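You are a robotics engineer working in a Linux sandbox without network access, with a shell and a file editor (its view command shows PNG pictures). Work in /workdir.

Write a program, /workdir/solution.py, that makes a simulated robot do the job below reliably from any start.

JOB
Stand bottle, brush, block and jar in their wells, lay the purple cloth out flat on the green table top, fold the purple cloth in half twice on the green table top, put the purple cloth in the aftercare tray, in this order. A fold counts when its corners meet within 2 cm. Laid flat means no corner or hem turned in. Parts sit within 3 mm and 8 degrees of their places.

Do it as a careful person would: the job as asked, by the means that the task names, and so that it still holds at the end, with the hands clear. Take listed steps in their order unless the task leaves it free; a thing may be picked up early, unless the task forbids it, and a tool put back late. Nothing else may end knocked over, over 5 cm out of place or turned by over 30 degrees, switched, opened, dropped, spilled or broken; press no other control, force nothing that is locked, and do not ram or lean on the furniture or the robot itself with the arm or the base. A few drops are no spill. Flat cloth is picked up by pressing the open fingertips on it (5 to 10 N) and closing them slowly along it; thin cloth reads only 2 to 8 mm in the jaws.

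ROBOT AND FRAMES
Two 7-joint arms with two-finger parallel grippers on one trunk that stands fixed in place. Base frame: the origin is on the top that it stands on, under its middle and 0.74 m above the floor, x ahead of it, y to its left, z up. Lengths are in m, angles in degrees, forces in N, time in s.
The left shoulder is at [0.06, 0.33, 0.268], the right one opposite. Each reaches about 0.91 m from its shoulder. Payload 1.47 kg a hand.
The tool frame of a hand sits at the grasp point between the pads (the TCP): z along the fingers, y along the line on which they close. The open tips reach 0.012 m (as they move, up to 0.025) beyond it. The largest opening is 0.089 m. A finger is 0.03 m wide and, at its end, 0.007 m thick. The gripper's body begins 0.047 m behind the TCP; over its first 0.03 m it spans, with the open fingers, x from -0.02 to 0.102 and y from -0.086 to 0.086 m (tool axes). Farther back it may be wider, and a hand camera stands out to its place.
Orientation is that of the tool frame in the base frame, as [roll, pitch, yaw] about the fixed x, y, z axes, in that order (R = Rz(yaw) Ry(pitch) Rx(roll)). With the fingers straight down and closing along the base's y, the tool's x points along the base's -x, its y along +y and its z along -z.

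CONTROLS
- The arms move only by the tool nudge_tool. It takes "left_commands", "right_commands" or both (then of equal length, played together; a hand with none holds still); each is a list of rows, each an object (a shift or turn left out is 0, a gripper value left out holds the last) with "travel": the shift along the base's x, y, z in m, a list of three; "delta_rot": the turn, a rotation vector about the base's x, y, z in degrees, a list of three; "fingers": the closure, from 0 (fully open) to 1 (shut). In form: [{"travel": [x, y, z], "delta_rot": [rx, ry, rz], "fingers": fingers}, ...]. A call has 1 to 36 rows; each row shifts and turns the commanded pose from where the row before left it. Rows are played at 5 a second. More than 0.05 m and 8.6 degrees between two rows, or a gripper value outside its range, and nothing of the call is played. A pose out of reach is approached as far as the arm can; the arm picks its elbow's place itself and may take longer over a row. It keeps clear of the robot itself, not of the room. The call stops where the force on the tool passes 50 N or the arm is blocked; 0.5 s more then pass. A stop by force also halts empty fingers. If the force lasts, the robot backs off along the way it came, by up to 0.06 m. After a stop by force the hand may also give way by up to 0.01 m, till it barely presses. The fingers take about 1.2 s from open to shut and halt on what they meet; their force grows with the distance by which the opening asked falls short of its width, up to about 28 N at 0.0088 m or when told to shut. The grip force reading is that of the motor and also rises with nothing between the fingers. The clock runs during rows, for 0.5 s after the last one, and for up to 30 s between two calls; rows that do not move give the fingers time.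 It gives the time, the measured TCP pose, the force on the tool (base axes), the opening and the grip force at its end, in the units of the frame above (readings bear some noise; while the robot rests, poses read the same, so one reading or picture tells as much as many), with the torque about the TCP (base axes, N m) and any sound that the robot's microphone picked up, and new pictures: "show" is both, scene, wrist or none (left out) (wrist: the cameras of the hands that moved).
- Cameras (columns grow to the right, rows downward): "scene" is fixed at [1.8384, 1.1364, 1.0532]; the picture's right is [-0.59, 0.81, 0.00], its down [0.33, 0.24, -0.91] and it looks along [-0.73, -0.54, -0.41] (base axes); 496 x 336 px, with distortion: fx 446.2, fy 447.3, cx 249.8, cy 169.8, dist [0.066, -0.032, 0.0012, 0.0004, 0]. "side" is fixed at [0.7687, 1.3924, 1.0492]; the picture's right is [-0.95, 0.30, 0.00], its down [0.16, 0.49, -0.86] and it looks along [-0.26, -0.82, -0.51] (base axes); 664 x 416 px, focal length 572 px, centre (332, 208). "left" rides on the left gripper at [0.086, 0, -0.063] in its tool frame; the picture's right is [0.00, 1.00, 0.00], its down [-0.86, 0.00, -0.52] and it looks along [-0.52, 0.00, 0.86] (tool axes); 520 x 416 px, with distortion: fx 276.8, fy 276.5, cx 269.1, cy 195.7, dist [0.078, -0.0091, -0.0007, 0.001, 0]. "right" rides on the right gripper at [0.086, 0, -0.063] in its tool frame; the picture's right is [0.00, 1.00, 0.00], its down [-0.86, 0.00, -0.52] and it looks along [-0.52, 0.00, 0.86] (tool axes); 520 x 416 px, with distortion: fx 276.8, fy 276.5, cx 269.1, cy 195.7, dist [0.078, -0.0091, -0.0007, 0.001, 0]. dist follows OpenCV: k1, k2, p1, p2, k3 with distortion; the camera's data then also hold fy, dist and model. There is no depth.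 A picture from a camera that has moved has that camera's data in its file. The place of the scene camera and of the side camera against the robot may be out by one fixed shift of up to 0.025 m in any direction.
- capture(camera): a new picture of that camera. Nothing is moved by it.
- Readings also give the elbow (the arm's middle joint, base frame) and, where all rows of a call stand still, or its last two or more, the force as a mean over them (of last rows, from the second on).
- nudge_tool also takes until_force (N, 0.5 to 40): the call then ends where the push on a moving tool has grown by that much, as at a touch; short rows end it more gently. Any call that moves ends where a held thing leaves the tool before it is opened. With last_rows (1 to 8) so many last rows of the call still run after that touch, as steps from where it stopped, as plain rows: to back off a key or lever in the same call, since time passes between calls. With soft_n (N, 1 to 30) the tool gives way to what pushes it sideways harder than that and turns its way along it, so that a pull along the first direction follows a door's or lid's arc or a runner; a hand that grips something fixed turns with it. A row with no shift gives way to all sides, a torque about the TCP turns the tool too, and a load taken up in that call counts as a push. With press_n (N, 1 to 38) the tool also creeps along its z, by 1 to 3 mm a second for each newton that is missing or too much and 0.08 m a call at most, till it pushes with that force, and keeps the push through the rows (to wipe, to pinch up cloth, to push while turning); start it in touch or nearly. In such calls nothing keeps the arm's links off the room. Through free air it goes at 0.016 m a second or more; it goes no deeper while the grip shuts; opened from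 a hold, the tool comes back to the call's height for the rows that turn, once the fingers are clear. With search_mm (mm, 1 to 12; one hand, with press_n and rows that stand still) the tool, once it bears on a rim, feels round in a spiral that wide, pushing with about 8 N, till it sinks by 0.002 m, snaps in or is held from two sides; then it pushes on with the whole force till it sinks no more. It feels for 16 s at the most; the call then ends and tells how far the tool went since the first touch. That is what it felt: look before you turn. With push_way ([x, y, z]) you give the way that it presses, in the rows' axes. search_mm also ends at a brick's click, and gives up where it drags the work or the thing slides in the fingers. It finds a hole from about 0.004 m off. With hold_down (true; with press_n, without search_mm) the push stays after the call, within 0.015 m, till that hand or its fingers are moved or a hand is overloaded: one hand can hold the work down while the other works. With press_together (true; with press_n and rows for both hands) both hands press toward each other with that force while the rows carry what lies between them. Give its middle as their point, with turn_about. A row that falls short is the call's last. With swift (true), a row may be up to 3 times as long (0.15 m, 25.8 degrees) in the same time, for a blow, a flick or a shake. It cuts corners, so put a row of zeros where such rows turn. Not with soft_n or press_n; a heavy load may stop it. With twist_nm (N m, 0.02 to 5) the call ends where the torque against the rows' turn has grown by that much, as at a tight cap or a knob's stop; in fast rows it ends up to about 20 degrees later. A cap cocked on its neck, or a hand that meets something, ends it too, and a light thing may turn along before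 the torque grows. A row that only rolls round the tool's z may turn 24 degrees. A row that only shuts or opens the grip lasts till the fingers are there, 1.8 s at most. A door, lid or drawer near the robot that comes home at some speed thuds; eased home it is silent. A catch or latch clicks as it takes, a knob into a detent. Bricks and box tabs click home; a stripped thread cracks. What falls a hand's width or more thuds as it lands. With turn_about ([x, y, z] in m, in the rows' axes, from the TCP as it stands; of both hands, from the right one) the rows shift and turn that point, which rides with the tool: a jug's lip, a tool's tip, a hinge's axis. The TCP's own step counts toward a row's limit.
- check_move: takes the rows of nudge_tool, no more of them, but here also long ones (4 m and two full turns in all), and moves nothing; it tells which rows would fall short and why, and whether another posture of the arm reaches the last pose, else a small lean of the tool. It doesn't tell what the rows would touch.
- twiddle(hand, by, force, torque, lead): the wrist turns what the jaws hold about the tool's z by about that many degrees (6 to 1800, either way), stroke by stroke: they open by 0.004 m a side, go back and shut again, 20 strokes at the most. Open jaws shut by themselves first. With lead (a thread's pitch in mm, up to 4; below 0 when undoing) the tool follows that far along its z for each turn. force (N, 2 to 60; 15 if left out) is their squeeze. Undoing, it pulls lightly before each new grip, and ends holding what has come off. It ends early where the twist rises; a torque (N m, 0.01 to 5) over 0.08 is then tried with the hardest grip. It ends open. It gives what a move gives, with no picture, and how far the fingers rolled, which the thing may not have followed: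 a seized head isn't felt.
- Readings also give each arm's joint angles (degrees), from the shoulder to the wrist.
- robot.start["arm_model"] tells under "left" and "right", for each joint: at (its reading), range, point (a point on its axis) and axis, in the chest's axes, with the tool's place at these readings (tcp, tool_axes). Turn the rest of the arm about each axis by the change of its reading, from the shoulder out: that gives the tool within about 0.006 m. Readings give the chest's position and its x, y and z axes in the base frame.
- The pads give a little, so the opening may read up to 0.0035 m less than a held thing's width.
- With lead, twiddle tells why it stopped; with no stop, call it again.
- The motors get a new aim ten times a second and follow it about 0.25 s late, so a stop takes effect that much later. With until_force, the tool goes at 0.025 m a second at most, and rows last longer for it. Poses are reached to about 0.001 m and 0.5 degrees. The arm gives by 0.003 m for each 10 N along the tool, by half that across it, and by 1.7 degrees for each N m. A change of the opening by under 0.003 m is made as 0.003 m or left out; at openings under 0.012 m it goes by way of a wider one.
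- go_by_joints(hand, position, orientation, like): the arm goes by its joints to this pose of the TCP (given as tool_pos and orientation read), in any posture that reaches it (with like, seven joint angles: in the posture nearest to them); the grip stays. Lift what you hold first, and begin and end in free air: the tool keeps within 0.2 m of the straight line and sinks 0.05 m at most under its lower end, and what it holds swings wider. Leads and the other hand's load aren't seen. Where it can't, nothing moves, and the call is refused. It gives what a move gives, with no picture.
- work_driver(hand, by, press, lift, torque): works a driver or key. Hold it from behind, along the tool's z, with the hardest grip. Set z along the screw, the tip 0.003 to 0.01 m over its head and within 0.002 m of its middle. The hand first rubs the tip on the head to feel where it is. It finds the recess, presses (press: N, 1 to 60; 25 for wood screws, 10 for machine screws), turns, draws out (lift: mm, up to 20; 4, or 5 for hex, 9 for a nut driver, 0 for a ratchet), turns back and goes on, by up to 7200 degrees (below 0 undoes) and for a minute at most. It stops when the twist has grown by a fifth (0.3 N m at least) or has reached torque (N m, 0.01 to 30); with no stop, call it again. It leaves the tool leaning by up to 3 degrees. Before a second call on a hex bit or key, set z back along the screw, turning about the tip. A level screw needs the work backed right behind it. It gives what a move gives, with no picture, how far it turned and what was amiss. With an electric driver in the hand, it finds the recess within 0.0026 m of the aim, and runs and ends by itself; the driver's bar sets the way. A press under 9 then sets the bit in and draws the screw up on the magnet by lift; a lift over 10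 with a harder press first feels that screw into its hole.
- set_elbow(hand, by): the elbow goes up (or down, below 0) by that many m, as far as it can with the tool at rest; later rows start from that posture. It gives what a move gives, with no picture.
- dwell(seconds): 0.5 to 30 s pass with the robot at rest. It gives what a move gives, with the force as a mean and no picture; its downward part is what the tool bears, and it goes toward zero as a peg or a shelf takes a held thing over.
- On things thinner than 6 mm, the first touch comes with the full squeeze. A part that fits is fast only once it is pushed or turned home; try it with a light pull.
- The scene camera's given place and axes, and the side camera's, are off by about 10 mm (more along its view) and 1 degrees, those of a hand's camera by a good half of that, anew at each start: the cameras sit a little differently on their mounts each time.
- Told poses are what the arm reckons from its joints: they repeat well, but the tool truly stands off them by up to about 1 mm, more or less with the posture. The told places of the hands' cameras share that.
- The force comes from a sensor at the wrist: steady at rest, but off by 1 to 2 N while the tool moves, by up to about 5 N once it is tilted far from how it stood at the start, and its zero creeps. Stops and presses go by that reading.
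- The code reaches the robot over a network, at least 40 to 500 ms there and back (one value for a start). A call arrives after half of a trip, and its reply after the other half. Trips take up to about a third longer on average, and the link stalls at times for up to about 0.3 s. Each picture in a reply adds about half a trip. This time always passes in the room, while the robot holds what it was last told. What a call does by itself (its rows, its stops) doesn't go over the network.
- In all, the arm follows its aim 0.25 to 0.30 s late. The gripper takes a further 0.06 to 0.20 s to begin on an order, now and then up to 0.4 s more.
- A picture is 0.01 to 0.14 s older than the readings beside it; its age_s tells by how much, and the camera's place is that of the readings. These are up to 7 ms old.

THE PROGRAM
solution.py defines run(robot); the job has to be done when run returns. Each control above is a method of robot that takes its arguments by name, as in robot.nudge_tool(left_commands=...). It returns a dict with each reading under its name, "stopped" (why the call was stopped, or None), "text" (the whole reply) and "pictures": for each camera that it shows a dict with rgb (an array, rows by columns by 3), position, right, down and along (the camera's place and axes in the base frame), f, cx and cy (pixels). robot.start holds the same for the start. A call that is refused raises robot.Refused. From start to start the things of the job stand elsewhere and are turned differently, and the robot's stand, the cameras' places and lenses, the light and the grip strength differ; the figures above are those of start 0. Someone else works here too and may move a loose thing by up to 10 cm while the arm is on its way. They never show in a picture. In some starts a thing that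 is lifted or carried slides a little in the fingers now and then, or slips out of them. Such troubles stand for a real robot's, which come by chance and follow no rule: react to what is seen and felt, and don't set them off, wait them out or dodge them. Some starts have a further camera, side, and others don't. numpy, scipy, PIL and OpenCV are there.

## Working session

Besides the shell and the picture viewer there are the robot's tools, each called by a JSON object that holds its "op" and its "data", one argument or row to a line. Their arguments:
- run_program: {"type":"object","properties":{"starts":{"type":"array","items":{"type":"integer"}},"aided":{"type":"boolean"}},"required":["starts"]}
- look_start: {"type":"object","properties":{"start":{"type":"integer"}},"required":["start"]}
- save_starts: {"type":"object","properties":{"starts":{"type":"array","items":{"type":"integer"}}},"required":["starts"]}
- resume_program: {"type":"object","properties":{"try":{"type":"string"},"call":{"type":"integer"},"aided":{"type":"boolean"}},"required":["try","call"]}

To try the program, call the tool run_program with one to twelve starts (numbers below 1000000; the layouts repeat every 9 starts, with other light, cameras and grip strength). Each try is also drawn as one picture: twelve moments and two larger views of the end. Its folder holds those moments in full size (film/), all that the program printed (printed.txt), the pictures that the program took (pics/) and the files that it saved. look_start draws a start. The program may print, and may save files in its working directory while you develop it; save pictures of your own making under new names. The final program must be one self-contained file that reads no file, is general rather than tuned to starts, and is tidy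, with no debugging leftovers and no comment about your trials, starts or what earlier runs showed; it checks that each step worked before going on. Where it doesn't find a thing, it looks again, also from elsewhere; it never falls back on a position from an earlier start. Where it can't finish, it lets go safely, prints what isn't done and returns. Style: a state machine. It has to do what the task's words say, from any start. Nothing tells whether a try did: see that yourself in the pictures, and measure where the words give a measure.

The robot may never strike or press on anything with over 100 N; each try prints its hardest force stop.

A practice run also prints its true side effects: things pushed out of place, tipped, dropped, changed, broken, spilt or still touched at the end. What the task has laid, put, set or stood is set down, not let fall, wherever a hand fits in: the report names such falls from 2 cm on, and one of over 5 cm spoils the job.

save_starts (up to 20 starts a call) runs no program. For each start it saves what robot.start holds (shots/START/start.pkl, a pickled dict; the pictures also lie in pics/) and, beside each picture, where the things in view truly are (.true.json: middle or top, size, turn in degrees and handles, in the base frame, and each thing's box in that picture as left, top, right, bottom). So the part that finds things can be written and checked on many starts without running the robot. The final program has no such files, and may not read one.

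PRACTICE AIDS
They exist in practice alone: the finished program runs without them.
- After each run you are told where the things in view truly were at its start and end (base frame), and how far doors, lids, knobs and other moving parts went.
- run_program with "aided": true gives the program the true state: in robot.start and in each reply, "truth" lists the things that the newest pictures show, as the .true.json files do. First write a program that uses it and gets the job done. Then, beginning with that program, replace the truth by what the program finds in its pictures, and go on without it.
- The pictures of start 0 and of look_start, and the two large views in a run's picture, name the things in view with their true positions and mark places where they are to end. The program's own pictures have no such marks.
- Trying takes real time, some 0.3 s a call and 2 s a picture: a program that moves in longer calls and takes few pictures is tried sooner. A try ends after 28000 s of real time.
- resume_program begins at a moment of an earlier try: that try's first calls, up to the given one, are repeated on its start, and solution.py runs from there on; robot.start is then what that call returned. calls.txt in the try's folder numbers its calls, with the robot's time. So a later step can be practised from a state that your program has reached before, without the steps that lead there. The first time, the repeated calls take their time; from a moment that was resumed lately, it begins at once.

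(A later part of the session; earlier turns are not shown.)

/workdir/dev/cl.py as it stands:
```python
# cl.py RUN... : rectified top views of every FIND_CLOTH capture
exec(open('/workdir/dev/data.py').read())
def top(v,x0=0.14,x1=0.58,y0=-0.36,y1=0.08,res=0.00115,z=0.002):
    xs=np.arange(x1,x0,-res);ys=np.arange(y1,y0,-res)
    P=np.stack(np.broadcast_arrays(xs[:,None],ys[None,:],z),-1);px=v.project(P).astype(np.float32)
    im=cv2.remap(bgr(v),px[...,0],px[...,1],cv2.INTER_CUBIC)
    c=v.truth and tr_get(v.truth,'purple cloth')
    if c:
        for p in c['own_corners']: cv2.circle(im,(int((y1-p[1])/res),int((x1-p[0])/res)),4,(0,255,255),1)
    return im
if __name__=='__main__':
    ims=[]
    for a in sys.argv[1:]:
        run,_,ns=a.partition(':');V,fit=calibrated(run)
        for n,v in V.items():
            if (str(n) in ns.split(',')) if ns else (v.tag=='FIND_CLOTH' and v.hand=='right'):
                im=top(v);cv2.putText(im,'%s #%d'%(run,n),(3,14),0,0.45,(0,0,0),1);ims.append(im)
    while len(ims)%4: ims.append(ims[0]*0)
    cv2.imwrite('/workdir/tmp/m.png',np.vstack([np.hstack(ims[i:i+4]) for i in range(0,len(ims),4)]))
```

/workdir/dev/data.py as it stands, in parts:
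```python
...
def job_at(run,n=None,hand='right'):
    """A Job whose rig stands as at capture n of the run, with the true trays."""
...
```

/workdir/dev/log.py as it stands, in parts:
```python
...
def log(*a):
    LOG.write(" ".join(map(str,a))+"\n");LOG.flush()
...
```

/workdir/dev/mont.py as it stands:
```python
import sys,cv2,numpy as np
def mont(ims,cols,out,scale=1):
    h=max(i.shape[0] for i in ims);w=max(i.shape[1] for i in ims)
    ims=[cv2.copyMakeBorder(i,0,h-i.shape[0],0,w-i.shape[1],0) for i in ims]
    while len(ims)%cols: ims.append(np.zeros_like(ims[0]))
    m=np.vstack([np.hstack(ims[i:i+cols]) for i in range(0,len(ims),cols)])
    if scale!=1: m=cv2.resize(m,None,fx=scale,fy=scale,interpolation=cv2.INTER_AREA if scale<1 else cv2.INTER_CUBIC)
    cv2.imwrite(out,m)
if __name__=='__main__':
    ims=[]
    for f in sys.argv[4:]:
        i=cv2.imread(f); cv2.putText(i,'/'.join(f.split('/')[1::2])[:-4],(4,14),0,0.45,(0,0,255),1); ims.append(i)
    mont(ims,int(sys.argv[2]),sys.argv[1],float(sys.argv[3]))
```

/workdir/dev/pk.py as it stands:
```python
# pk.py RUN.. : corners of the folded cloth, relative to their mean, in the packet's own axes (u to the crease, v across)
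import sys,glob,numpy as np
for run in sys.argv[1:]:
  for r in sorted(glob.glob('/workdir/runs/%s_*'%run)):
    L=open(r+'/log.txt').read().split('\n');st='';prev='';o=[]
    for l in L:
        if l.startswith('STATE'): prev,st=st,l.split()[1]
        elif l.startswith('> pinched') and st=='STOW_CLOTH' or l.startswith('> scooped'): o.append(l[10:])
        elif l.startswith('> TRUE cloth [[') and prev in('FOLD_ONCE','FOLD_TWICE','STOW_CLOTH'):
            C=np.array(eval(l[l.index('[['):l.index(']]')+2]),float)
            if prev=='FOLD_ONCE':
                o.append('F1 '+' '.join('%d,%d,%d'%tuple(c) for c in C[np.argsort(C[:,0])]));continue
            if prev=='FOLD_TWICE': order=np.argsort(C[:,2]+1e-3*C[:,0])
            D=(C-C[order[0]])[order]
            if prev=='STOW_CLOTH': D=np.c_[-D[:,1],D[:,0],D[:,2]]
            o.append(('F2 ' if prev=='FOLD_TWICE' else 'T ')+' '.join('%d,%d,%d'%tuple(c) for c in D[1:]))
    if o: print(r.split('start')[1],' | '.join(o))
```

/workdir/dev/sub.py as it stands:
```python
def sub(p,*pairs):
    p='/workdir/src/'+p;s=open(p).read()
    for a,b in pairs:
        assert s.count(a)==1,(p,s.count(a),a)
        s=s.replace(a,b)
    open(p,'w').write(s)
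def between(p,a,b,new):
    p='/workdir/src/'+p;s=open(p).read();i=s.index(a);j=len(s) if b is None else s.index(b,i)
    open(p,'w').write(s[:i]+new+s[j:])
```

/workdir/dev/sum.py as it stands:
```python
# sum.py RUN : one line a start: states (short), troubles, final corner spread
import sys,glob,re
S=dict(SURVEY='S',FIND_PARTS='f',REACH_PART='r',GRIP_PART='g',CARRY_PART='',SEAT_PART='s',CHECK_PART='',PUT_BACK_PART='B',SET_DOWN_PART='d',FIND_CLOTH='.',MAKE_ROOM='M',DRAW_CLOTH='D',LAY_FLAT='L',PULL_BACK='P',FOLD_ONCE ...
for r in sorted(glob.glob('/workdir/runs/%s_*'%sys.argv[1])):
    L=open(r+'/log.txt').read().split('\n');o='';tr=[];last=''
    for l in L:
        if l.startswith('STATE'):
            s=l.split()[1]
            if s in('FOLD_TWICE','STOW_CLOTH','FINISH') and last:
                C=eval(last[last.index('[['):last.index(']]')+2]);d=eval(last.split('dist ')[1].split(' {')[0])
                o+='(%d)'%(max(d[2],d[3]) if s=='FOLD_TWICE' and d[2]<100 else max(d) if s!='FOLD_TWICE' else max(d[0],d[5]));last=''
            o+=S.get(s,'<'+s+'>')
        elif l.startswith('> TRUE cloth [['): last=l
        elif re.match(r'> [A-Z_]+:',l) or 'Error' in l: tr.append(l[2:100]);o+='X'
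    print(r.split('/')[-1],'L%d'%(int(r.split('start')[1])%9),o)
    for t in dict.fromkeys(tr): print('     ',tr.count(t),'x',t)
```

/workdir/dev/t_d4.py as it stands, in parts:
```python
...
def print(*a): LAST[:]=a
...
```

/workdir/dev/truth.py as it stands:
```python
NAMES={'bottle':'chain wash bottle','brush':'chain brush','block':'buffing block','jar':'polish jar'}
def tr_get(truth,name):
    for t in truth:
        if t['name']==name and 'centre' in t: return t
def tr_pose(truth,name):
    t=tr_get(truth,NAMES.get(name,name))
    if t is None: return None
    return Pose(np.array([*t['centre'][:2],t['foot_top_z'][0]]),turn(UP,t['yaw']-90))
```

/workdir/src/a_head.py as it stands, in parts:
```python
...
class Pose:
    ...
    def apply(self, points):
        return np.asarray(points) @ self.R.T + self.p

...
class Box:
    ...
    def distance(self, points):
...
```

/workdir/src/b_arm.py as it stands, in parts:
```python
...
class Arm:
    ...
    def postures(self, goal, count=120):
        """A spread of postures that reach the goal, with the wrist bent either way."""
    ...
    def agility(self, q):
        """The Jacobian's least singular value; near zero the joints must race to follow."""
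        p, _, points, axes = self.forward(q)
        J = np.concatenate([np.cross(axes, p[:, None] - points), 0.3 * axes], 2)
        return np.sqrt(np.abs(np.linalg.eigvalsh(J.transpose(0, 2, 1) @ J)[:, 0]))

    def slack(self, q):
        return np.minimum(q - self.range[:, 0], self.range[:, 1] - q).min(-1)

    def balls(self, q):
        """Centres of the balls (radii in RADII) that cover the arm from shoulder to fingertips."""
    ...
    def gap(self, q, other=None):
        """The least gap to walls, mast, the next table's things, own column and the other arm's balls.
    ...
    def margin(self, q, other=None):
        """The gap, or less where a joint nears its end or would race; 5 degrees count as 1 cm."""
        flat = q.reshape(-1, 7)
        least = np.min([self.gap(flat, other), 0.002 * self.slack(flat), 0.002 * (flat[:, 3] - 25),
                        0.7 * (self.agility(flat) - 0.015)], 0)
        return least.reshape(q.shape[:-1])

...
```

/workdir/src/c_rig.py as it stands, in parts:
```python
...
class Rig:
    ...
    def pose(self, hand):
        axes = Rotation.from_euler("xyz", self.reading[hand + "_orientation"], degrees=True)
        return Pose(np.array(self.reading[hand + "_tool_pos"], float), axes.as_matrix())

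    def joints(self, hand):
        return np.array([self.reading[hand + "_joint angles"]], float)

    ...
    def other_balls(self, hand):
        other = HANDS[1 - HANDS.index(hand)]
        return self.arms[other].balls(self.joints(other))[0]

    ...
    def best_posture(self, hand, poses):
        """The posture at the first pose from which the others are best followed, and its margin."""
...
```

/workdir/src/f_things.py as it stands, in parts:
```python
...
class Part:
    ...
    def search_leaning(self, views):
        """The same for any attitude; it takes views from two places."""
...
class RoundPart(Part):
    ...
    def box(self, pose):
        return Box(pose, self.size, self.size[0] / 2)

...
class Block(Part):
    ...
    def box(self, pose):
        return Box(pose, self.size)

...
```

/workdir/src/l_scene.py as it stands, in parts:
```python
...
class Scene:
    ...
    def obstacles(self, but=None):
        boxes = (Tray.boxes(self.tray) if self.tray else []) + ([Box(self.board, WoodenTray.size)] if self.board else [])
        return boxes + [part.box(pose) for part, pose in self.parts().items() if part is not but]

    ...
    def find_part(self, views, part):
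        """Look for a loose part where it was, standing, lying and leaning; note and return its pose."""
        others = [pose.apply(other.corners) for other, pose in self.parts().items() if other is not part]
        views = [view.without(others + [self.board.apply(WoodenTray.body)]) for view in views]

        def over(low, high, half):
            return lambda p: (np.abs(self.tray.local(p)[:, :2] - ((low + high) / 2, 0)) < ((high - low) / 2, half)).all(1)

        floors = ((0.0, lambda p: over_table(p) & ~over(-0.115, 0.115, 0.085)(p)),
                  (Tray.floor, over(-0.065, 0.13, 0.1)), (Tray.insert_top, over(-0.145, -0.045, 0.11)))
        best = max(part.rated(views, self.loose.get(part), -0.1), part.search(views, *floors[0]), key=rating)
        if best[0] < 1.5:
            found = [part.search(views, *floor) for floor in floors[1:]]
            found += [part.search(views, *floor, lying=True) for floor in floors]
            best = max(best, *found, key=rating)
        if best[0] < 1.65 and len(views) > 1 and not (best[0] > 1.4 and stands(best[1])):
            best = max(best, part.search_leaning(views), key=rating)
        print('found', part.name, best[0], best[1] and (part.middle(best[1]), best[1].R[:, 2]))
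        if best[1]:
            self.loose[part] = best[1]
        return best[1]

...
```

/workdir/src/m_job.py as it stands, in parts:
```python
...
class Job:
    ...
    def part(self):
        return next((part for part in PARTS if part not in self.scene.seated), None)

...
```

```bash
cd /workdir && cat > tmp/e.py <<'EOF'
exec(open('/workdir/dev/sub.py').read())
sub('l_scene.py',('''            best = max(best, part.search_leaning(views), key=rating)
''','''            merit, pose = part.search_leaning(views)
            if pose and min(box.distance(pose.apply(part.corners)).min() for box in self.obstacles(part)) < 0.01:
                best = max(best, (merit, pose), key=rating)
'''))
EOF
python3 tmp/e.py; grep -A40 "STATE FIND_CLOTH" runs/074_start46/log.txt | sed 's/ q\[[^]]*\]//g' | cut -c1-220 | head -60; ls runs/074_start46/*.pkl | tail -12
```

```text
STATE FIND_CLOTH 199.1 n 81
  #82 204s go_by  r p[0.541, -0.2496, 0.2558] F[-0.4, 0.2, 0.5] w0.0887  
  #83 206s go_by  r p[0.3999, -0.4106, 0.2204] F[0.3, 0.1, -0.3] w0.0887  
  #84 207s nudge  r p[0.3995, -0.4097, 0.2194] F[0.5, 0.1, -0.3] w0.0887  
  #85 209s nudge  l p[0.2506, 0.154, 0.3002] F[0.0, 0.4, 0.2] w0.0887  
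  #86 capture left FIND_CLOTH
  #87 212s nudge  l p[0.2803, 0.2309, 0.3106] F[0.0, 0.7, 0.3] w0.0887  
  #88 capture left FIND_CLOTH
> edge 0.0 0 0.54
> cloth [[0.2038, 0.1442], [0.4637, 0.1331], [0.4603, 0.3273], [0.1952, 0.3015]] [0.2602 0.1943 0.2663 0.1576] 0.625 -0.05
> TRUE cloth [[458, 135, 26], [464, 327, 3], [195, 302, 1], [205, 142, 7]] dist [193, 313, 254, 270, 318, 160] {'lies_open': 0.63}
STATE MAKE_ROOM 211.5 n 88
> spot [ 0.3788 -0.121   0.    ] -2.0 0.01657725615561014
STATE DRAW_CLOTH 211.5 n 88
> spot [ 0.3788 -0.121   0.    ] -2.0 0.01657725615561014
> draw [0.3303 0.1636 0.    ] 0.050140513368279654 [ 0.3748 -0.2289  0.004 ]
  #89 215s go_by  l p[0.4604, 0.0905, 0.4414] F[-0.2, 0.7, 0.3] w0.0887  
  #90 218s go_by  l p[0.3299, 0.1635, 0.1695] F[0.1, 0.1, -0.5] w0.0887  
  #91 220s nudge  l p[0.3308, 0.1636, 0.0614] F[0.0, 0.7, 0.2] w0.0320  
  #92 222s nudge {'until_force': 4.8999999999999995} l p[0.3313, 0.1632, 0.0315] F[0.2, 0.7, 1.4] w0.0320 STOP stopped in row 9 (left hand): the force on the tool changed by as much as was asked 
  #93 224s nudge {'press_n': 7, 'push_way': [0, 0, -1]} l p[0.3314, 0.1628, 0.0311] F[-0.7, 1.1, 8.5] w0.0323  
  #94 226s nudge {'press_n': 7, 'push_way': [0, 0, -1]} l p[0.3319, 0.179, 0.0315] F[0.3, -0.8, 5.5] w0.0031  
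  #95 228s nudge  l p[0.33, 0.1798, 0.035] F[-0.1, 0.8, 0.2] w0.0020  
> pinched [0.002]
  #96 234s nudge  l p[0.3758, -0.2291, 0.0297] F[0.1, 0.5, 0.6] w0.0020  
  #97 236s nudge {'press_n': 3} l p[0.376, -0.2439, 0.0294] F[-0.4, 0.5, 0.4] w0.0320  
  #98 238s nudge  l p[0.3753, -0.2441, 0.0896] F[-0.4, 0.5, 0.0] w0.0320  
STATE FIND_CLOTH 238.1 n 98
  #99 242s nudge  l p[0.4003, 0.261, 0.2201] F[-0.2, 0.3, 0.1] w0.0320  
  #100 246s nudge  r p[0.4126, -0.1195, 0.3186] F[-0.6, 0.4, -0.3] w0.0887  
  #101 capture right FIND_CLOTH
> edge 1.0 80 0.5437075918367494
> cloth [[0.3464, -0.2621], [0.4205, -0.2462], [0.4408, 0.0281], [0.2048, -0.0397]] [0.0758 0.275  0.2455 0.2636] 0.654 -0.0655
> hems [(np.float64(0.036), [0.204, -0.042], [0.443, 0.027])]
> TRUE cloth [[379, -153, 1], [444, 28, 3], [223, -24, 1], [373, -169, 1]] dist [192, 202, 17, 227, 209, 209] {'lies_open': 0.68}
STATE LAY_FLAT 245.5 n 101
> hems [(np.float64(0.036), [0.204, -0.042], [0.443, 0.027])]
> pair 0.008 None
> LAY_FLAT: the arms cannot take this together
STATE FIND_CLOTH 245.5 n 101
  #102 248s nudge  r p[0.3747, -0.1217, 0.3183] F[0.0, 0.7, -0.2] w0.0887  
  #103 capture right FIND_CLOTH
> edge 0.0 0 0.5437075918367494
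> cloth [[0.3485, -0.2628], [0.422, -0.2457], [0.4426, 0.0271], [0.2071, -0.0396]] [0.0755 0.2735 0.2447 0.2642] 0.653 -0.0647
> hems [(np.float64(0.04), [0.206, -0.043], [0.443, 0.027])]
> TRUE cloth [[379, -153, 1], [444, 28, 3], [223, -24, 1], [373, -169, 1]] dist [192, 202, 17, 227, 209, 209] {'lies_open': 0.68}
STATE LAY_FLAT 247.7 n 103
> hems [(np.float64(0.04), [0.206, -0.043], [0.443, 0.027])]
> pair 0.008 None
> LAY_FLAT: the arms cannot take this together
STATE FIND_CLOTH 247.7 n 103
  #104 250s nudge  r p[0.3761, -0.1211, 0.3183] F[0.1, 0.5, -0.3] w0.0887  
  #105 capture right FIND_CLOTH
> edge 0.0 0 0.5437075918367494
> cloth [[0.3488, -0.2633], [0.4221, -0.2445], [0.4422, 0.0276], [0.2071, -0.0396]] [0.0757 0.2729 0.2445 0.2648] 0.653 -0.0649
> hems [(np.float64(0.04), [0.206, -0.043], [0.442, 0.028])]
> TRUE cloth [[379, -153, 1], [444, 28, 3], [223, -24, 1], [373, -169, 1]] dist [192, 202, 17, 227, 209, 209] {'lies_open': 0.68}
STATE LAY_FLAT 249.9 n 105
> hems [(np.float64(0.04), [0.206, -0.043], [0.442, 0.028])]
> pair 0.008 None
runs/074_start46/v071_right.pkl
runs/074_start46/v074_right.pkl
runs/074_start46/v079_right.pkl
runs/074_start46/v081_right.pkl
runs/074_start46/v086_left.pkl
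runs/074_start46/v088_left.pkl
runs/074_start46/v101_right.pkl
runs/074_start46/v103_right.pkl
runs/074_start46/v105_right.pkl
runs/074_start46/v107_right.pkl
runs/074_start46/v109_right.pkl
runs/074_start46/v111_right.pkl
```

```bash
cd /workdir && python3 dev/pk.py 074; python3 dev/sum.py 074; grep -il "moved\|someone" runs/07*/printed.txt | head
```

```text
45 F1 280,-157,3 281,-153,1 557,-157,3 560,-155,-4 | [0.0026, 0.0026] | F2 -4,-4,2 -8,-5,3 5,-9,5 | [0.005] | T -1,-5,2 -3,-7,4 9,-9,5
48 F1 277,-131,3 283,-128,1 554,-133,3 559,-129,-5 | [0.0029, 0.0029] | F2 -17,-1,1 -6,-3,2 -11,-1,5 | [0.0055] | T -5,-4,3 -1,-5,2 2,-3,5
49 F1 278,-141,2 283,-138,1 556,-144,2 558,-141,-3 | [0.0027, 0.0024] | F2 -5,-3,2 -15,1,3 -5,0,5 | [0.0065] | T -6,-4,2 -10,-1,3 0,-3,5
50 F1 277,-131,3 281,-127,1 556,-132,2 558,-129,-3 | [0.0029, 0.0032] | F2 -11,4,2 -4,-3,2 -5,2,7 | [0.0044] | T -7,3,3 -4,-4,2 0,2,6
51 F1 279,-165,4 281,-159,1 555,-165,2 557,-164,-3 | [0.0024, 0.0029] | F2 2,-11,2 -5,0,4 6,-6,6 | [0.0072] | T 0,-11,3 -4,-2,5 18,-13,6
52 F1 278,-165,4 282,-163,1 556,-165,3 558,-163,-2 | [0.0029, 0.0029] | F2 -19,1,2 -5,-2,2 -10,-1,5 | [0.0055] | T -8,0,4 -2,-3,3 2,-1,5
53 F1 278,-152,5 282,-149,1 556,-152,2 558,-151,-2 | [0.0027, 0.0027] | F2 -6,-3,2 -12,-5,4 -1,-8,5 | [0.0048] | T -3,-4,2 -3,-7,4 6,-9,5
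54 F1 280,-159,3 284,-154,1 558,-157,2 559,-156,-4 | [0.0028, 0.0028] | F2 -3,-6,2 -7,-2,4 3,-6,6 | [0.0048] | T -2,-6,2 -3,-2,4 6,-4,5
55 F1 279,-142,5 282,-139,1 556,-146,3 558,-143,-5 | [0.003, 0.0022] | F2 -6,-4,3 -12,8,4 -3,6,6 | [0.0044] | T -3,-6,3 -7,6,4 2,4,6
074_start45 L0 Srgsrgsrgsrgsf.MD.L.P.1.(8)2.(14)Tc(14)!
074_start46 L1 Srgsrgsrgsrgsf.MD.LX.LX.LX.LX.LX.L(227)!
      5 x LAY_FLAT: the arms cannot take this together
074_start47 L2 SrgsrgsrgXfrXfrXfrXfrXfrXfrXfrXfrXfrXfrXfrXfrXfrXfrXfrXfrXfrXfr!
      1 x CARRY_PART: stopped in row 6 (right hand): the held thing left the tool; the commanded pose is now
      17 x REACH_PART: no clear way to move the block
074_start48 L3 Srgsrgsrgsrrgsf.MD.L.P.1.(10)2.(17)Tc(7)!
074_start49 L4 Srgsrgsrgsrgsf.MD.L.P.1.(6)2.(15)Tc(10)!
074_start50 L5 SrgsrgsrgsXBfrgsrgsf.MD.L.P.1.(6)2.(12)Tc(8)!
      1 x SEAT_PART: the tray is not where it was
074_start51 L6 Srgsrgsrgsrgsf.MD.L.P.1.(7)2.(13)Tc(25)!
074_start52 L7 Srgsrgsrgsrgsf.MD.L.P.1.(6)2.(19)Tc(10)!
074_start53 L8 Srgsrgsrgsrgsf.MD.L.P.1.(6)2.(14)Tc(12)!
074_start54 L0 Sfrgsrgsrgsrgsf.MD.L.P.1.(7)2.(11)Tc(9)!
074_start55 L1 Srgsrgsrgsrgsf.MD.L.P.1.(9)2.(15)Tc(13)!
074_start56 L2 SrgsXBfrXfrXfrXfrXfrXfrXfrXfrXfrXfrXfrXfrXfrXfrXfrXfrXfrXfrXfrXfr!
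      1 x SEAT_PART: the bottle does not go into its well
      19 x REACH_PART: no clear way to move the bottle
```

```bash
cd /workdir && python3 dev/cl.py 074_start46:101 074_start55 074_start45 2>&1 | tail -3; echo done
```

```text
done
```

View /workdir/tmp/m.png

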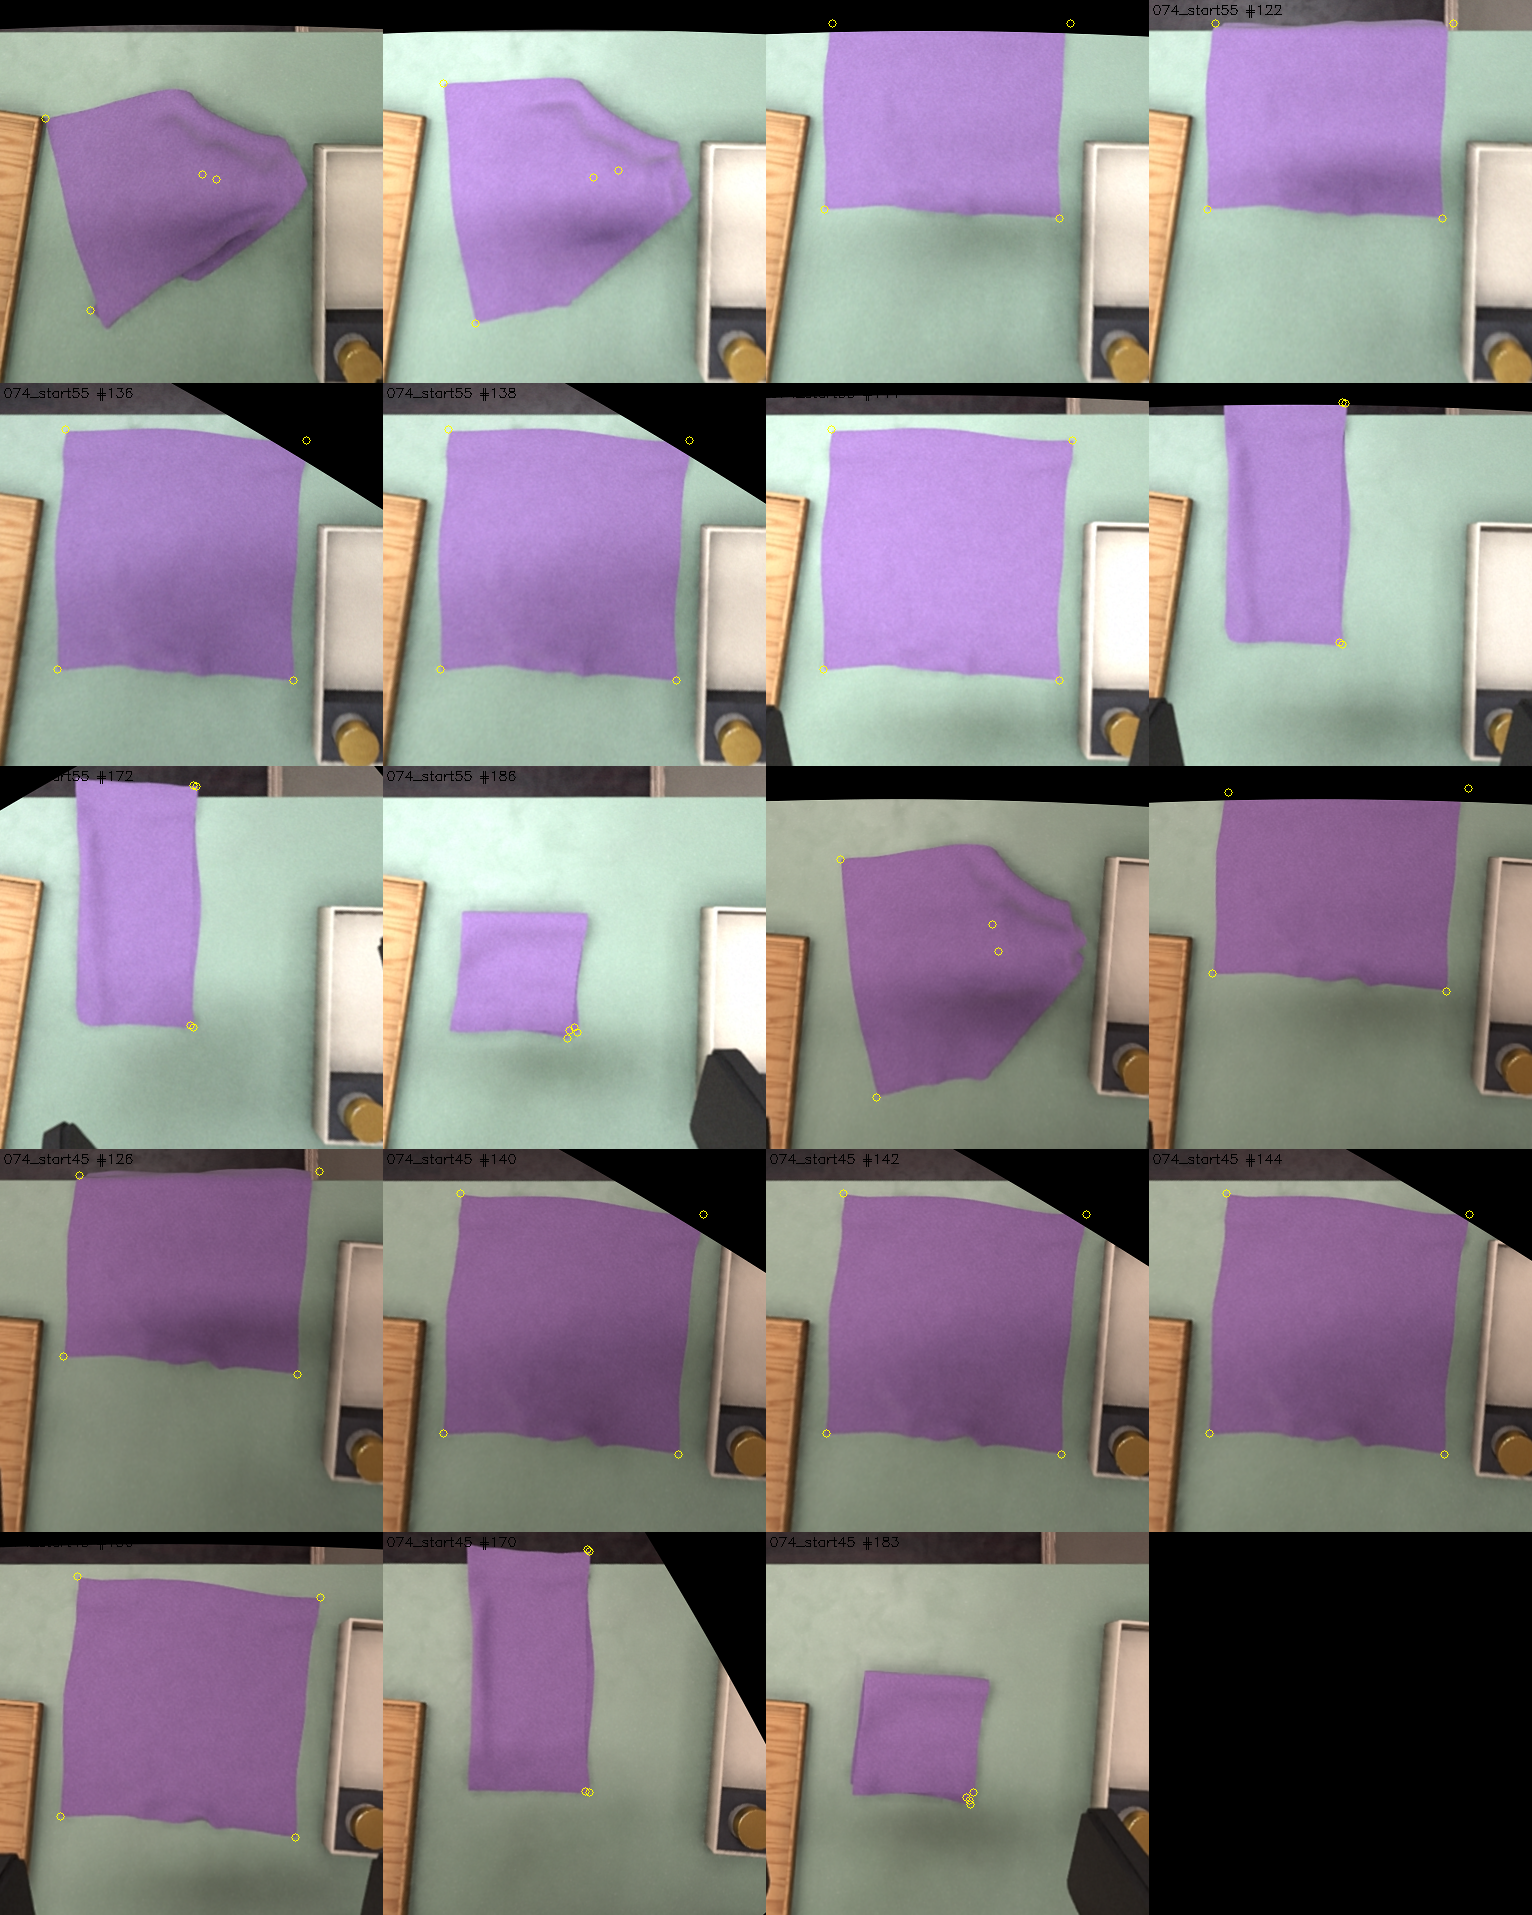

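```bash
cd /workdir && cat > dev/f2.py <<'EOF'
# f2.py RUN.. : what sets where the second fold lands
import sys,glob,re,numpy as np
for run in sys.argv[1:]:
  for r in sorted(glob.glob('/workdir/runs/%s_*'%run)):
    L=open(r+'/log.txt').read().split('\n')
    I=[i for i,l in enumerate(L) if l.startswith('STATE FOLD_TWICE')]
    if not I: continue
    i=I[0];g=lambda ls,p:next(l for l in ls if l.startswith(p))
    arr=lambda l:np.array(eval(l[l.index('[['):l.index(']]')+2]),float)
    m=g(L[i::-1],'> cloth');M=arr(m)*1000;T0=arr(g(L[i::-1],'> TRUE cloth [['))
    try: T1=arr(g(L[i:],'> TRUE cloth [['))
    except StopIteration: continue
    E=[float(l.split()[4])*1000 for l in L[:i] if l.startswith('> edge') and float(l.split()[2])>0.7 and int(l.split()[3])>25]
    o=np.argsort(T0[:,0]);T0,T1=T0[o],T1[o]
    j=next(k for k in range(i,len(L)) if L[k].startswith('> scooped'))
    P=[[float(x)*1000 for x in s.split(',')] for s in re.findall(r' p\[([^]]*)\]',L[j+1])]
    print(r.split('/')[-1][1:],'edge %.1f'%(E[-1]-544),'near err',(M[0]-T0[:2,:2].min(0)).round().astype(int),'len %.0f'%np.linalg.norm(M[1]-M[0]),'angle %.1f'%np.degrees(np.arctan2(*(M[1]-M[0])[::-1])),
      'far',T0[2:,0].astype(int),'low moved',(T1-T0)[:2,:2].astype(int).tolist(),'top-tcp',(T1[2:,:2]-P[1][:2]).round().astype(int).tolist(),'top-low',(T1[2:,:2]-T1[0,:2]).astype(int).tolist())
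EOF
python3 dev/f2.py 074 071 072 073
```

```text
74_start45 edge 0.6 near err [2 1] len 278 angle -0.4 far [557 560] low moved [[-9, 3], [-6, 3]] top-tcp [[-41, -2], [-28, -6]] top-low [[-4, -1], [9, -5]]
74_start48 edge -0.4 near err [0 2] len 277 angle -1.0 far [554 559] low moved [[-1, -1], [-1, -1]] top-tcp [[-36, -5], [-30, -5]] top-low [[-11, 2], [-5, 2]]
74_start49 edge 2.4 near err [3 3] len 277 angle -1.3 far [556 558] low moved [[-6, -2], [-6, -2]] top-tcp [[-42, -3], [-32, -4]] top-low [[-10, 4], [0, 3]]
74_start50 edge 0.4 near err [2 2] len 279 angle -1.0 far [556 558] low moved [[0, 0], [0, -1]] top-tcp [[-31, 3], [-25, 1]] top-low [[-7, 7], [-1, 5]]
74_start51 edge 1.4 near err [3 2] len 276 angle -0.2 far [555 557] low moved [[-4, -4], [-8, 1]] top-tcp [[-39, 3], [-28, -3]] top-low [[-7, 11], [4, 5]]
74_start52 edge 0.0 near err [0 3] len 279 angle -0.7 far [556 558] low moved [[-4, -2], [-3, -2]] top-tcp [[-39, -4], [-30, -6]] top-low [[-14, 3], [-5, 1]]
74_start53 edge 0.4 near err [1 1] len 279 angle -0.4 far [556 558] low moved [[-8, 2], [-6, 2]] top-tcp [[-40, -4], [-29, -7]] top-low [[-6, -2], [5, -5]]
74_start54 edge 0.7 near err [2 0] len 278 angle 0.4 far [558 559] low moved [[-6, 1], [-7, 2]] top-tcp [[-38, 3], [-28, -1]] top-low [[-4, 4], [6, 0]]
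74_start55 edge 1.5 near err [1 1] len 279 angle -1.3 far [556 558] low moved [[-6, -2], [-3, -1]] top-tcp [[-37, 6], [-28, 4]] top-low [[-6, 12], [3, 10]]
71_start37 edge 0.6 near err [8 3] len 273 angle 0.4 far [523 560] low moved [[-8, -2], [-5, -1]] top-tcp [[50, 113], [-46, -5]] top-low [[97, 92], [0, -26]]
71_start38 edge 0.4 near err [2 0] len 277 angle -0.5 far [557 558] low moved [[-6, 3], [-5, 0]] top-tcp [[-40, 3], [-28, -2]] top-low [[-2, -3], [9, -8]]
71_start39 edge 1.1 near err [2 1] len 278 angle -0.3 far [555 557] low moved [[-6, -1], [-4, -1]] top-tcp [[-37, -6], [-27, -9]] top-low [[-1, -3], [9, -6]]
71_start41 edge 0.8 near err [2 1] len 276 angle -0.7 far [556 558] low moved [[-2, -2], [-2, -1]] top-tcp [[-37, -5], [-26, -7]] top-low [[-6, 0], [5, -2]]
71_start42 edge -0.1 near err [2 2] len 279 angle -0.3 far [554 556] low moved [[-3, -1], [-3, -1]] top-tcp [[-24, -4], [-38, -4]] top-low [[9, -1], [-5, -1]]
71_start44 edge 0.5 near err [2 0] len 276 angle 0.4 far [558 561] low moved [[-7, -2], [-5, 0]] top-tcp [[-37, -5], [-26, -10]] top-low [[2, -2], [13, -7]]
73_start43 edge -0.0 near err [2 1] len 276 angle -0.4 far [555 559] low moved [[-1, -1], [-1, -1]] top-tcp [[-33, -10], [-26, -10]] top-low [[-4, -9], [3, -9]]
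```

```bash
cd /workdir && python3 dev/sum.py 075 | cut -c1-170; grep -n -m3 -B6 "upper arm" runs/075_start*/log.txt | cut -c1-230 | head -50
```

```text
075_start0 L0 SrgXfXfXfrXfrXfrXfrXfrXfrXfrXfrXfrXfrXfrXfrXfrXfrXfrXfrXfrXfrXfrXfrXfrXfrXfrXfrXfrXfrXfrXfrXf!
      1 x CARRY_PART: dropped on purpose
      2 x FIND_PARTS: the bottle is not to be seen
      28 x REACH_PART: no clear way to move the bottle
075_start1 L1 SrgXfrgdfXfXfXfXfXfrXfrXfrgdfXfXfXfXfXfXfXfXfXfXfXfXfXfXfXfXfXfXfXfXfXf!
      1 x CARRY_PART: dropped on purpose
      26 x FIND_PARTS: the aftercare tray is not to be seen
      2 x REACH_PART: no clear way to move the bottle
075_start2 L2 SrgXfrgdfrgdfrgsrgXfrgsrrgXfrgdfrgsrgXfrgsf.
      4 x CARRY_PART: dropped on purpose
075_start3 L3 SrgXfXfrgsrgXfrXfrXfrrXfrXfrrrXfrrXfrgsrgXfrgsrgXfrrXfrrrrXfrrrrXfrrrr!
      4 x CARRY_PART: dropped on purpose
      1 x FIND_PARTS: stopped (right hand): the arm was blocked (upper arm on something outside); the comman
      5 x REACH_PART: the brush is not where it was
      1 x REACH_PART: the right arm cannot change its posture
      3 x REACH_PART: the jar is not where it was
075_start4 L4 SrgXfrXfrXfrXfrXfrXfrXfrXfrXfrXfrXfrXfrXfrXfrXfrXfrXfrXfrXfrXfrXfrXfrXfrXfrXfrXfrXfrXfrXfrXfr!
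      1 x CARRY_PART: dropped on purpose
      20 x REACH_PART: the right arm cannot change its posture
      6 x REACH_PART: the arm fell short
      3 x REACH_PART: no clear way to move the bottle
075_start5 L5 SrgXfrgdfrgdfrgsrgXfrXfrgdfrgdfrgsrgXfrgsrgXfrgsf.
      4 x CARRY_PART: dropped on purpose
      1 x REACH_PART: the brush is not where it was
runs/075_start3/log.txt-47-  #28 capture right FIND_PARTS
runs/075_start3/log.txt-48-> sits bottle 0.23 0.09 [ 0.0008  0.0007 -0.0025]
runs/075_start3/log.txt-49-> sits brush 0.09 0.17 [-0.     -0.0003 -0.0004]
runs/075_start3/log.txt-50-> sits block 0.27 0.15 [-0.0007 -0.0004  0.0002]
runs/075_start3/log.txt-51-> sits jar 0.5 0.14 [ 0.0014 -0.0006 -0.0058]
runs/075_start3/log.txt-52-  #29 64s go_by  r p[0.3008, -0.1076, 0.4063] F[-0.1, -1.0, -0.6] w0.0889 q[-30, 43, 126, 100, -45, 132, 52]  
runs/075_start3/log.txt:53:  #30 66s go_by  r p[0.3193, -0.1538, 0.3435] F[0.1, -0.5, -0.5] w0.0889 q[-43, 65, 137, 122, -53, 125, 73] STOP stopped (right hand): the arm was blocked (upper arm on something outside) 
runs/075_start3/log.txt:54:> FIND_PARTS: stopped (right hand): the arm was blocked (upper arm on something outside); the commanded pose is now the measured one
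```

```bash
cd /workdir && sed -n 42,62p runs/075_start3/log.txt | grep -v sits | cut -c1-200; grep -n "^ *\(29\|30\)\b" runs/075_start3/calls.txt | cut -c1-400; cat dev/off.py | head -30; grep -m12 -A3 "STATE REACH" runs/075_start4/log.txt | sed -n 5,22p | cut -c1-200
```

```text
> CARRY_PART: dropped on purpose
  #25 55s nudge  r p[0.2771, -0.45, 0.0919] F[0.0, 0.2, 0.7] w0.0536 q[-58, -38, 36, 170, 30, 46, -109]  
  #26 57s nudge  r p[0.2769, -0.4499, 0.1921] F[0.2, 0.1, 0.2] w0.0536 q[-60, -51, 27, 159, 22, 70, -108]  
STATE FIND_PARTS 57.0 n 26
  #27 60s nudge  r p[0.4302, -0.3837, 0.2559] F[0.0, 0.7, 0.4] w0.0889 q[-89, -34, 68, 119, 25, 87, -32]  
  #28 capture right FIND_PARTS
  #29 64s go_by  r p[0.3008, -0.1076, 0.4063] F[-0.1, -1.0, -0.6] w0.0889 q[-30, 43, 126, 100, -45, 132, 52]  
  #30 66s go_by  r p[0.3193, -0.1538, 0.3435] F[0.1, -0.5, -0.5] w0.0889 q[-43, 65, 137, 122, -53, 125, 73] STOP stopped (right hand): the arm was blocked (upper arm on something outside) 
> FIND_PARTS: stopped (right hand): the arm was blocked (upper arm on something outside); the commanded pose is now the measured one
STATE FIND_PARTS 65.9 n 30
  #31 69s go_by  r p[0.2653, -0.2381, 0.1465] F[1.1, -0.6, -1.3] w0.0889 q[-36, 13, 76, 134, -19, 96, 24]  
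  #32 71s go_by  r p[0.3595, -0.3834, 0.2361] F[-0.4, 0.3, 0.2] w0.0889 q[-31, -35, 18, 146, 11, 69, -21]  
  #33 72s nudge  r p[0.3596, -0.3832, 0.2359] F[-0.4, 0.3, 0.4] w0.0889 q[-31, -35, 18, 146, 11, 69, -20]  
  #34 capture right FIND_PARTS
29:29 63.7 s go_by_joints
30:30 65.9 s go_by_joints
import sys,glob,pickle,time
exec(''.join(open(f).read() for f in sorted(glob.glob('/workdir/src/*.py'))))
exec(open('/workdir/dev/truth.py').read())
class Fake:
    Refused=Exception
    def __init__(s,n=0): s.start=pickle.load(open('/workdir/shots/%d/start.pkl'%n,'rb'))
np.set_printoptions(precision=3,suppress=True,linewidth=170)
--
STATE REACH_PART 83.3 n 34
  #35 116s go_by  r p[0.5667, -0.3883, 0.3626] F[-0.5, 0.6, 0.2] w0.0888 q[-57, -34, 45, 140, -76, 6, 67]  
  #36 119s go_by  r p[0.4346, -0.3741, 0.1869] F[-0.7, 0.4, 0.0] w0.0888 q[-74, -35, 50, 147, -121, -32, 97]  
  #37 120s go_by  r p[0.2902, -0.3819, 0.1412] F[-0.3, -0.1, -0.1] w0.0888 q[-82, -35, 52, 150, -144, -49, 113]  
--
STATE REACH_PART 135.1 n 52
  #53 168s nudge  r p[0.1593, -0.3744, 0.1337] F[0.0, -0.4, -0.3] w0.0796 q[-64, -16, 45, 154, -176, -57, 144]  
> REACH_PART: the arm fell short
  #54 170s nudge  r p[0.1596, -0.3744, 0.1337] F[0.2, 0.2, 0.0] w0.0888 q[-64, -16, 45, 154, -176, -57, 144]  
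--
STATE REACH_PART 181.7 n 62
  REFUSED go_by_joints it found no way there; nothing moved {'position': [0.137, -0.388, 0.17], 'like': [-90.093, -33.816, 55.054, 153.546, -168.925, -67.353, 130.419]}
  REFUSED go_by_joints it found no way there; nothing moved {'position': [0.234, -0.349, 0.217], 'like': [-69.303, -23.996, 48.822, 138.403, -165.691, -72.664, 106.981]}
  REFUSED go_by_joints it found no way there; nothing moved {'position': [0.194, -0.329, 0.228], 'like': [-73.639, -27.844, 49.337, 142.472, -163.325, -80.775, 106.419]}
--
STATE REACH_PART 221.7 n 75
  REFUSED go_by_joints it found no way there; nothing moved {'position': [0.137, -0.388, 0.17], 'like': [-89.593, -33.889, 54.961, 153.605, -168.967, -67.327, 130.247]}
```

```bash
cd /workdir && cat > tmp/t.py <<'EOF'
exec(open('/workdir/dev/data.py').read())
j=job_at('075_start3',28);arm=j.rig.arms['right'];o=j.rig.other_balls('right')
for q in ([-89,-34,68,119,25,87,-32],[-30,43,126,100,-45,132,52],[-43,65,137,122,-53,125,73]):
    q=np.array([q],float);print(arm.gap(q,o),arm.balls(q)[0][:7].round(3).tolist())
pose=j.rig.cameras['right'].over((0.36,-0.2),0.4,180,20)
print(pose.p,j.rig.best_posture('right',[pose,pose]))
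print(arm.range, arm.points)
EOF
python3 tmp/t.py
```

```text
[0.082] [[0.06, -0.33, 0.268], [0.059, -0.248, 0.389], [0.082, -0.174, 0.516], [0.106, -0.182, 0.522], [0.079, -0.24, 0.561], [0.197, -0.191, 0.571], [0.281, -0.245, 0.549]]
[0.054] [[0.06, -0.33, 0.268], [0.147, -0.38, 0.375], [0.234, -0.406, 0.493], [0.235, -0.382, 0.503], [0.295, -0.366, 0.462], [0.275, -0.33, 0.583], [0.268, -0.231, 0.61]]
[-0.033] [[0.06, -0.33, 0.268], [0.157, -0.421, 0.33], [0.26, -0.493, 0.409], [0.267, -0.474, 0.427], [0.32, -0.449, 0.38], [0.31, -0.422, 0.505], [0.295, -0.326, 0.539]]
[ 0.312 -0.199  0.311] (array([-19.432, 104.089, 158.945, 138.283, -64.978, 153.432, 111.583]), 0.02782193943560924)
[[-175.  175.]
 [-116.  118.]
 [-175.  175.]
 [  -3.  181.]
 [-175.  175.]
 [ -95.  178.]
 [-175.  175.]] [[ 0.06  -0.33   0.268]
 [ 0.06  -0.33   0.268]
 [-0.013 -0.199  0.519]
 [ 0.032 -0.215  0.541]
 [ 0.341 -0.381  0.555]
 [ 0.341 -0.381  0.555]
 [ 0.405 -0.422  0.458]]
```

```bash
cd /workdir && cat >> tmp/t.py <<'EOF'
q=arm.postures(pose);m=arm.margin(q,o);i=np.argsort(-m)[:8]
for k in i: print(q[k].round(),m[k].round(3),arm.gap(q[k:k+1]).round(3),arm.gap(q[k:k+1],o).round(3),arm.slack(q[k]).round(),arm.agility(q[k:k+1]).round(3))
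print(j.rig.pose('left').p,j.rig.joints('left'),len(q))
EOF
python3 tmp/t.py | tail -9; cat > tmp/q2.py <<'EOF'
import glob,re,numpy as np
Q={'l':[],'r':[]}
for f in glob.glob('/workdir/runs/07[14]_*/log.txt'):
    for h,q in re.findall(r' ([lr]) p\[[^]]*\] F\[[^]]*\] w[\d.]+ q(\[[^]]*\])',open(f).read()): Q[h].append(eval(q))
for h in Q: print(h,np.percentile(Q[h],[0,0.5,50,99.5,100],axis=0).round())
EOF
python3 tmp/q2.py
```

```text
[-19. 104. 159. 138. -65. 153. 112.] 0.028 [0.039] [0.039] 14.0 [0.129]
[ -54.  -52.   43.  129. -140.  -75.  158.] 0.026 [0.026] [0.026] 17.0 [0.128]
[  69.  -25.  -19.  126.  155.  -66. -121.] 0.025 [0.025] [0.025] 20.0 [0.116]
[ -48.  -48.   42.  128. -145.  -72.  163.] 0.023 [0.05] [0.05] 12.0 [0.122]
[ 161. -104.  -21.  138.  -65.  154.  112.] 0.023 [0.044] [0.044] 12.0 [0.127]
[  43.  -23.   -2.  125.  165.  -63. -133.] 0.021 [0.048] [0.048] 10.0 [0.125]
[  76.  -26.  -23.  127.  152.  -68. -117.] 0.019 [0.019] [0.019] 23.0 [0.114]
[ -45.  -46.   42.  128. -147.  -71.  166.] 0.018 [0.048] [0.048] 9.0 [0.12]
[0.269 0.199 0.251] [[  79.6  -30.8  -18.3  141.6  149.   -62.2 -103.8]] 81
l [[-138.  -68.  -27.   54.  -82.  -76. -167.]
 [-133.  -67.  -23.   58.  -71.  -73. -162.]
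 [  23.    6.   31.  133.   -1.   38.   28.]
 [  84.   63.  143.  168.  155.  100.  154.]
 [  85.   72.  164.  170.  162.  102.  159.]]
r [[-135.  -80. -136.   62. -172.  -85. -164.]
 [-128.  -63. -120.   73. -168.  -84. -143.]
 [  -2.  -16.   24.  133.   -6.   -6.   53.]
 [ 120.   57.  122.  170.  164.  109.  161.]
 [ 146.   67.  125.  174.  167.  141.  165.]]
```

```bash
cd /workdir && python3 - <<'EOF'
import glob,re
for f in sorted(glob.glob('runs/0[5-7]*/log.txt')):
    st=''
    for l in open(f):
        if l.startswith('STATE'): st=l.split()[1]
        if 'left the tool' in l and l.startswith('  #'): print(f.split('/')[1],st,l.split()[0],re.findall(r'w[\d.]+',l))
EOF
python3 - <<'EOF'
import glob
for f in sorted(glob.glob('/workdir/runs/0[4-7]*/log.txt')):
    s=[l.split()[1] for l in open(f) if l.startswith('STATE')]
    if any(a==b=='REACH_PART' for a,b in zip(s,s[1:])): print(f.split('/')[3],end=' ')
EOF
```

```text
062_start32 CARRY_PART #23 ['w0.0182']
071_start39 CARRY_PART #75 ['w0.0293']
074_start47 CARRY_PART #60 ['w0.0176']
053_start12 053_start16 054_start26 055_start26 071_start38 071_start43 074_start48 075_start2 075_start3 
```

```bash
cd /workdir && cat dev/trace.py dev/truth.py dev/split.py
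```

```text
# dev wrapper: logs states, prints and calls into log.txt
import builtins,traceback
np.set_printoptions(precision=4,suppress=True,linewidth=200)
def print(*a,**k): log('>',*a)
_step=Job.step
def step(self,state):
    self.rig.robot.tag=state.name;t=time.process_time()
    log('STATE',state.name,self.rig.reading.get('time_s'),'n',self.rig.robot.n)
    if state.name in PAR.get('stop',()): return State.DONE
    r=_step(self,state)
    T=self.rig.robot.truth;c=T and tr_get(T,'purple cloth')
    if c and state.name in('FIND_CLOTH','CHECK_TRAY'):
        C=np.array(c['own_corners']);D=np.linalg.norm(C[:,None]-C,axis=-1)
        log('> TRUE cloth',(C*1000).round().astype(int).tolist(),'dist',(D[np.triu_indices(4,1)]*1000).round().astype(int).tolist(),{k:v for k,v in c.items() if 'open' in k})
    if time.process_time()-t>3: log('  cpu %.1f'%(time.process_time()-t))
    return r
Job.step=step
def run(robot):
    try: Job(Logged(robot)).run()
    except Exception: log(traceback.format_exc())
_seat=Scene.well_in_view
def well_in_view(self,view,part,held):
    r=_seat(self,view,part,held);T=LOGGED[0].truth
    if T and tr_pose(T,part.name) and tr_pose(T,'aftercare tray'):
        t=tr_pose(T,part.name).p-part.seat(tr_pose(T,'aftercare tray')).p
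        log('> TRUE',part.name,'err of held-seat (mm)',(1e3*((held.p-r.p)-t)).round(1))
    return r
Scene.well_in_view=well_in_view
LOGGED=[]
def run(robot):
    try: LOGGED.append(Logged(robot));j=Job(LOGGED[0]);j.folds=PAR.get('folds');j.run()
    except Exception: log(traceback.format_exc())
_play=Rig.play
def play(self,rows,**o):
    r=_play(self,rows,**o)
    if self.robot.tag in PAR.get('film',()) and min(self.pose(h).p[2] for h in rows)<PAR.get('filmz',0.1):
        for h in rows: self.robot.capture(camera=h)
        c=self.robot.truth and tr_get(self.robot.truth,'purple cloth')
        if c: log('  corners',(np.array(c['own_corners'])*1000).round().astype(int).tolist())
    return r
Rig.play=play
def run(robot):
    try:
        LOGGED.append(Logged(robot));j=Job(LOGGED[0]);j.folds=PAR.get('folds')
        if 'begin' not in PAR: return j.run()
        d=pickle.load(open('/workdir/tmp/prep_%d.pkl'%PAR['start'],'rb'))
        for h in HANDS: j.rig.cameras[h].mount,j.rig.cameras[h].tint=d[h][:2];j.rig.cameras[h].seat=Pose(*d[h][4:])
        j.scene.board=Pose(*d['left'][2:4]);j.scene.tray=Pose(*d['right'][2:4]);j.scene.edge=0.544
        T=LOGGED[0].truth or []
        j.scene.tray=tr_pose(T,'aftercare tray') or j.scene.tray;j.scene.board=tr_pose(T,'wooden tray') or j.scene.board
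        if 'PART' not in PAR['begin']: j.scene.seated=set(PARTS);j.expected=np.array(PAR.get('at',(0.36,-0.11,0)))
        state=State[PAR['begin']]
        while state is not State.DONE: state=j.step(state)
    except Exception: log(traceback.format_exc())
NAMES={'bottle':'chain wash bottle','brush':'chain brush','block':'buffing block','jar':'polish jar'}
def tr_get(truth,name):
    for t in truth:
        if t['name']==name and 'centre' in t: return t
def tr_pose(truth,name):
    t=tr_get(truth,NAMES.get(name,name))
    if t is None: return None
    return Pose(np.array([*t['centre'][:2],t['foot_top_z'][0]]),turn(UP,t['yaw']-90))
def snap(rig,name,hand='right'):
    rig.robot.capture(camera=hand);c=rig.robot.truth and tr_get(rig.robot.truth,'purple cloth')
    if c:
        C=np.array(c['own_corners']);D=np.linalg.norm(C[:,None]-C,axis=-1)
        log('> TRUE cloth',name,(C*1000).round().astype(int).tolist(),(D[np.triu_indices(4,1)]*1000).round().astype(int).tolist(),round(rig.opening(hand),4))
_carry=Rig.carry
def carry(self,paths,speed=0.1):
    if self.robot.tag not in PAR.get('split',()): return _carry(self,paths,speed)
    snap(self,'before')
    for k in range(len(paths['right'])):
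        _carry(self,{h:p[k:k+1] for h,p in paths.items()},speed);snap(self,'leg%d'%k)
        if 'left' in paths: self.robot.capture(camera='left')
Rig.carry=carry
```

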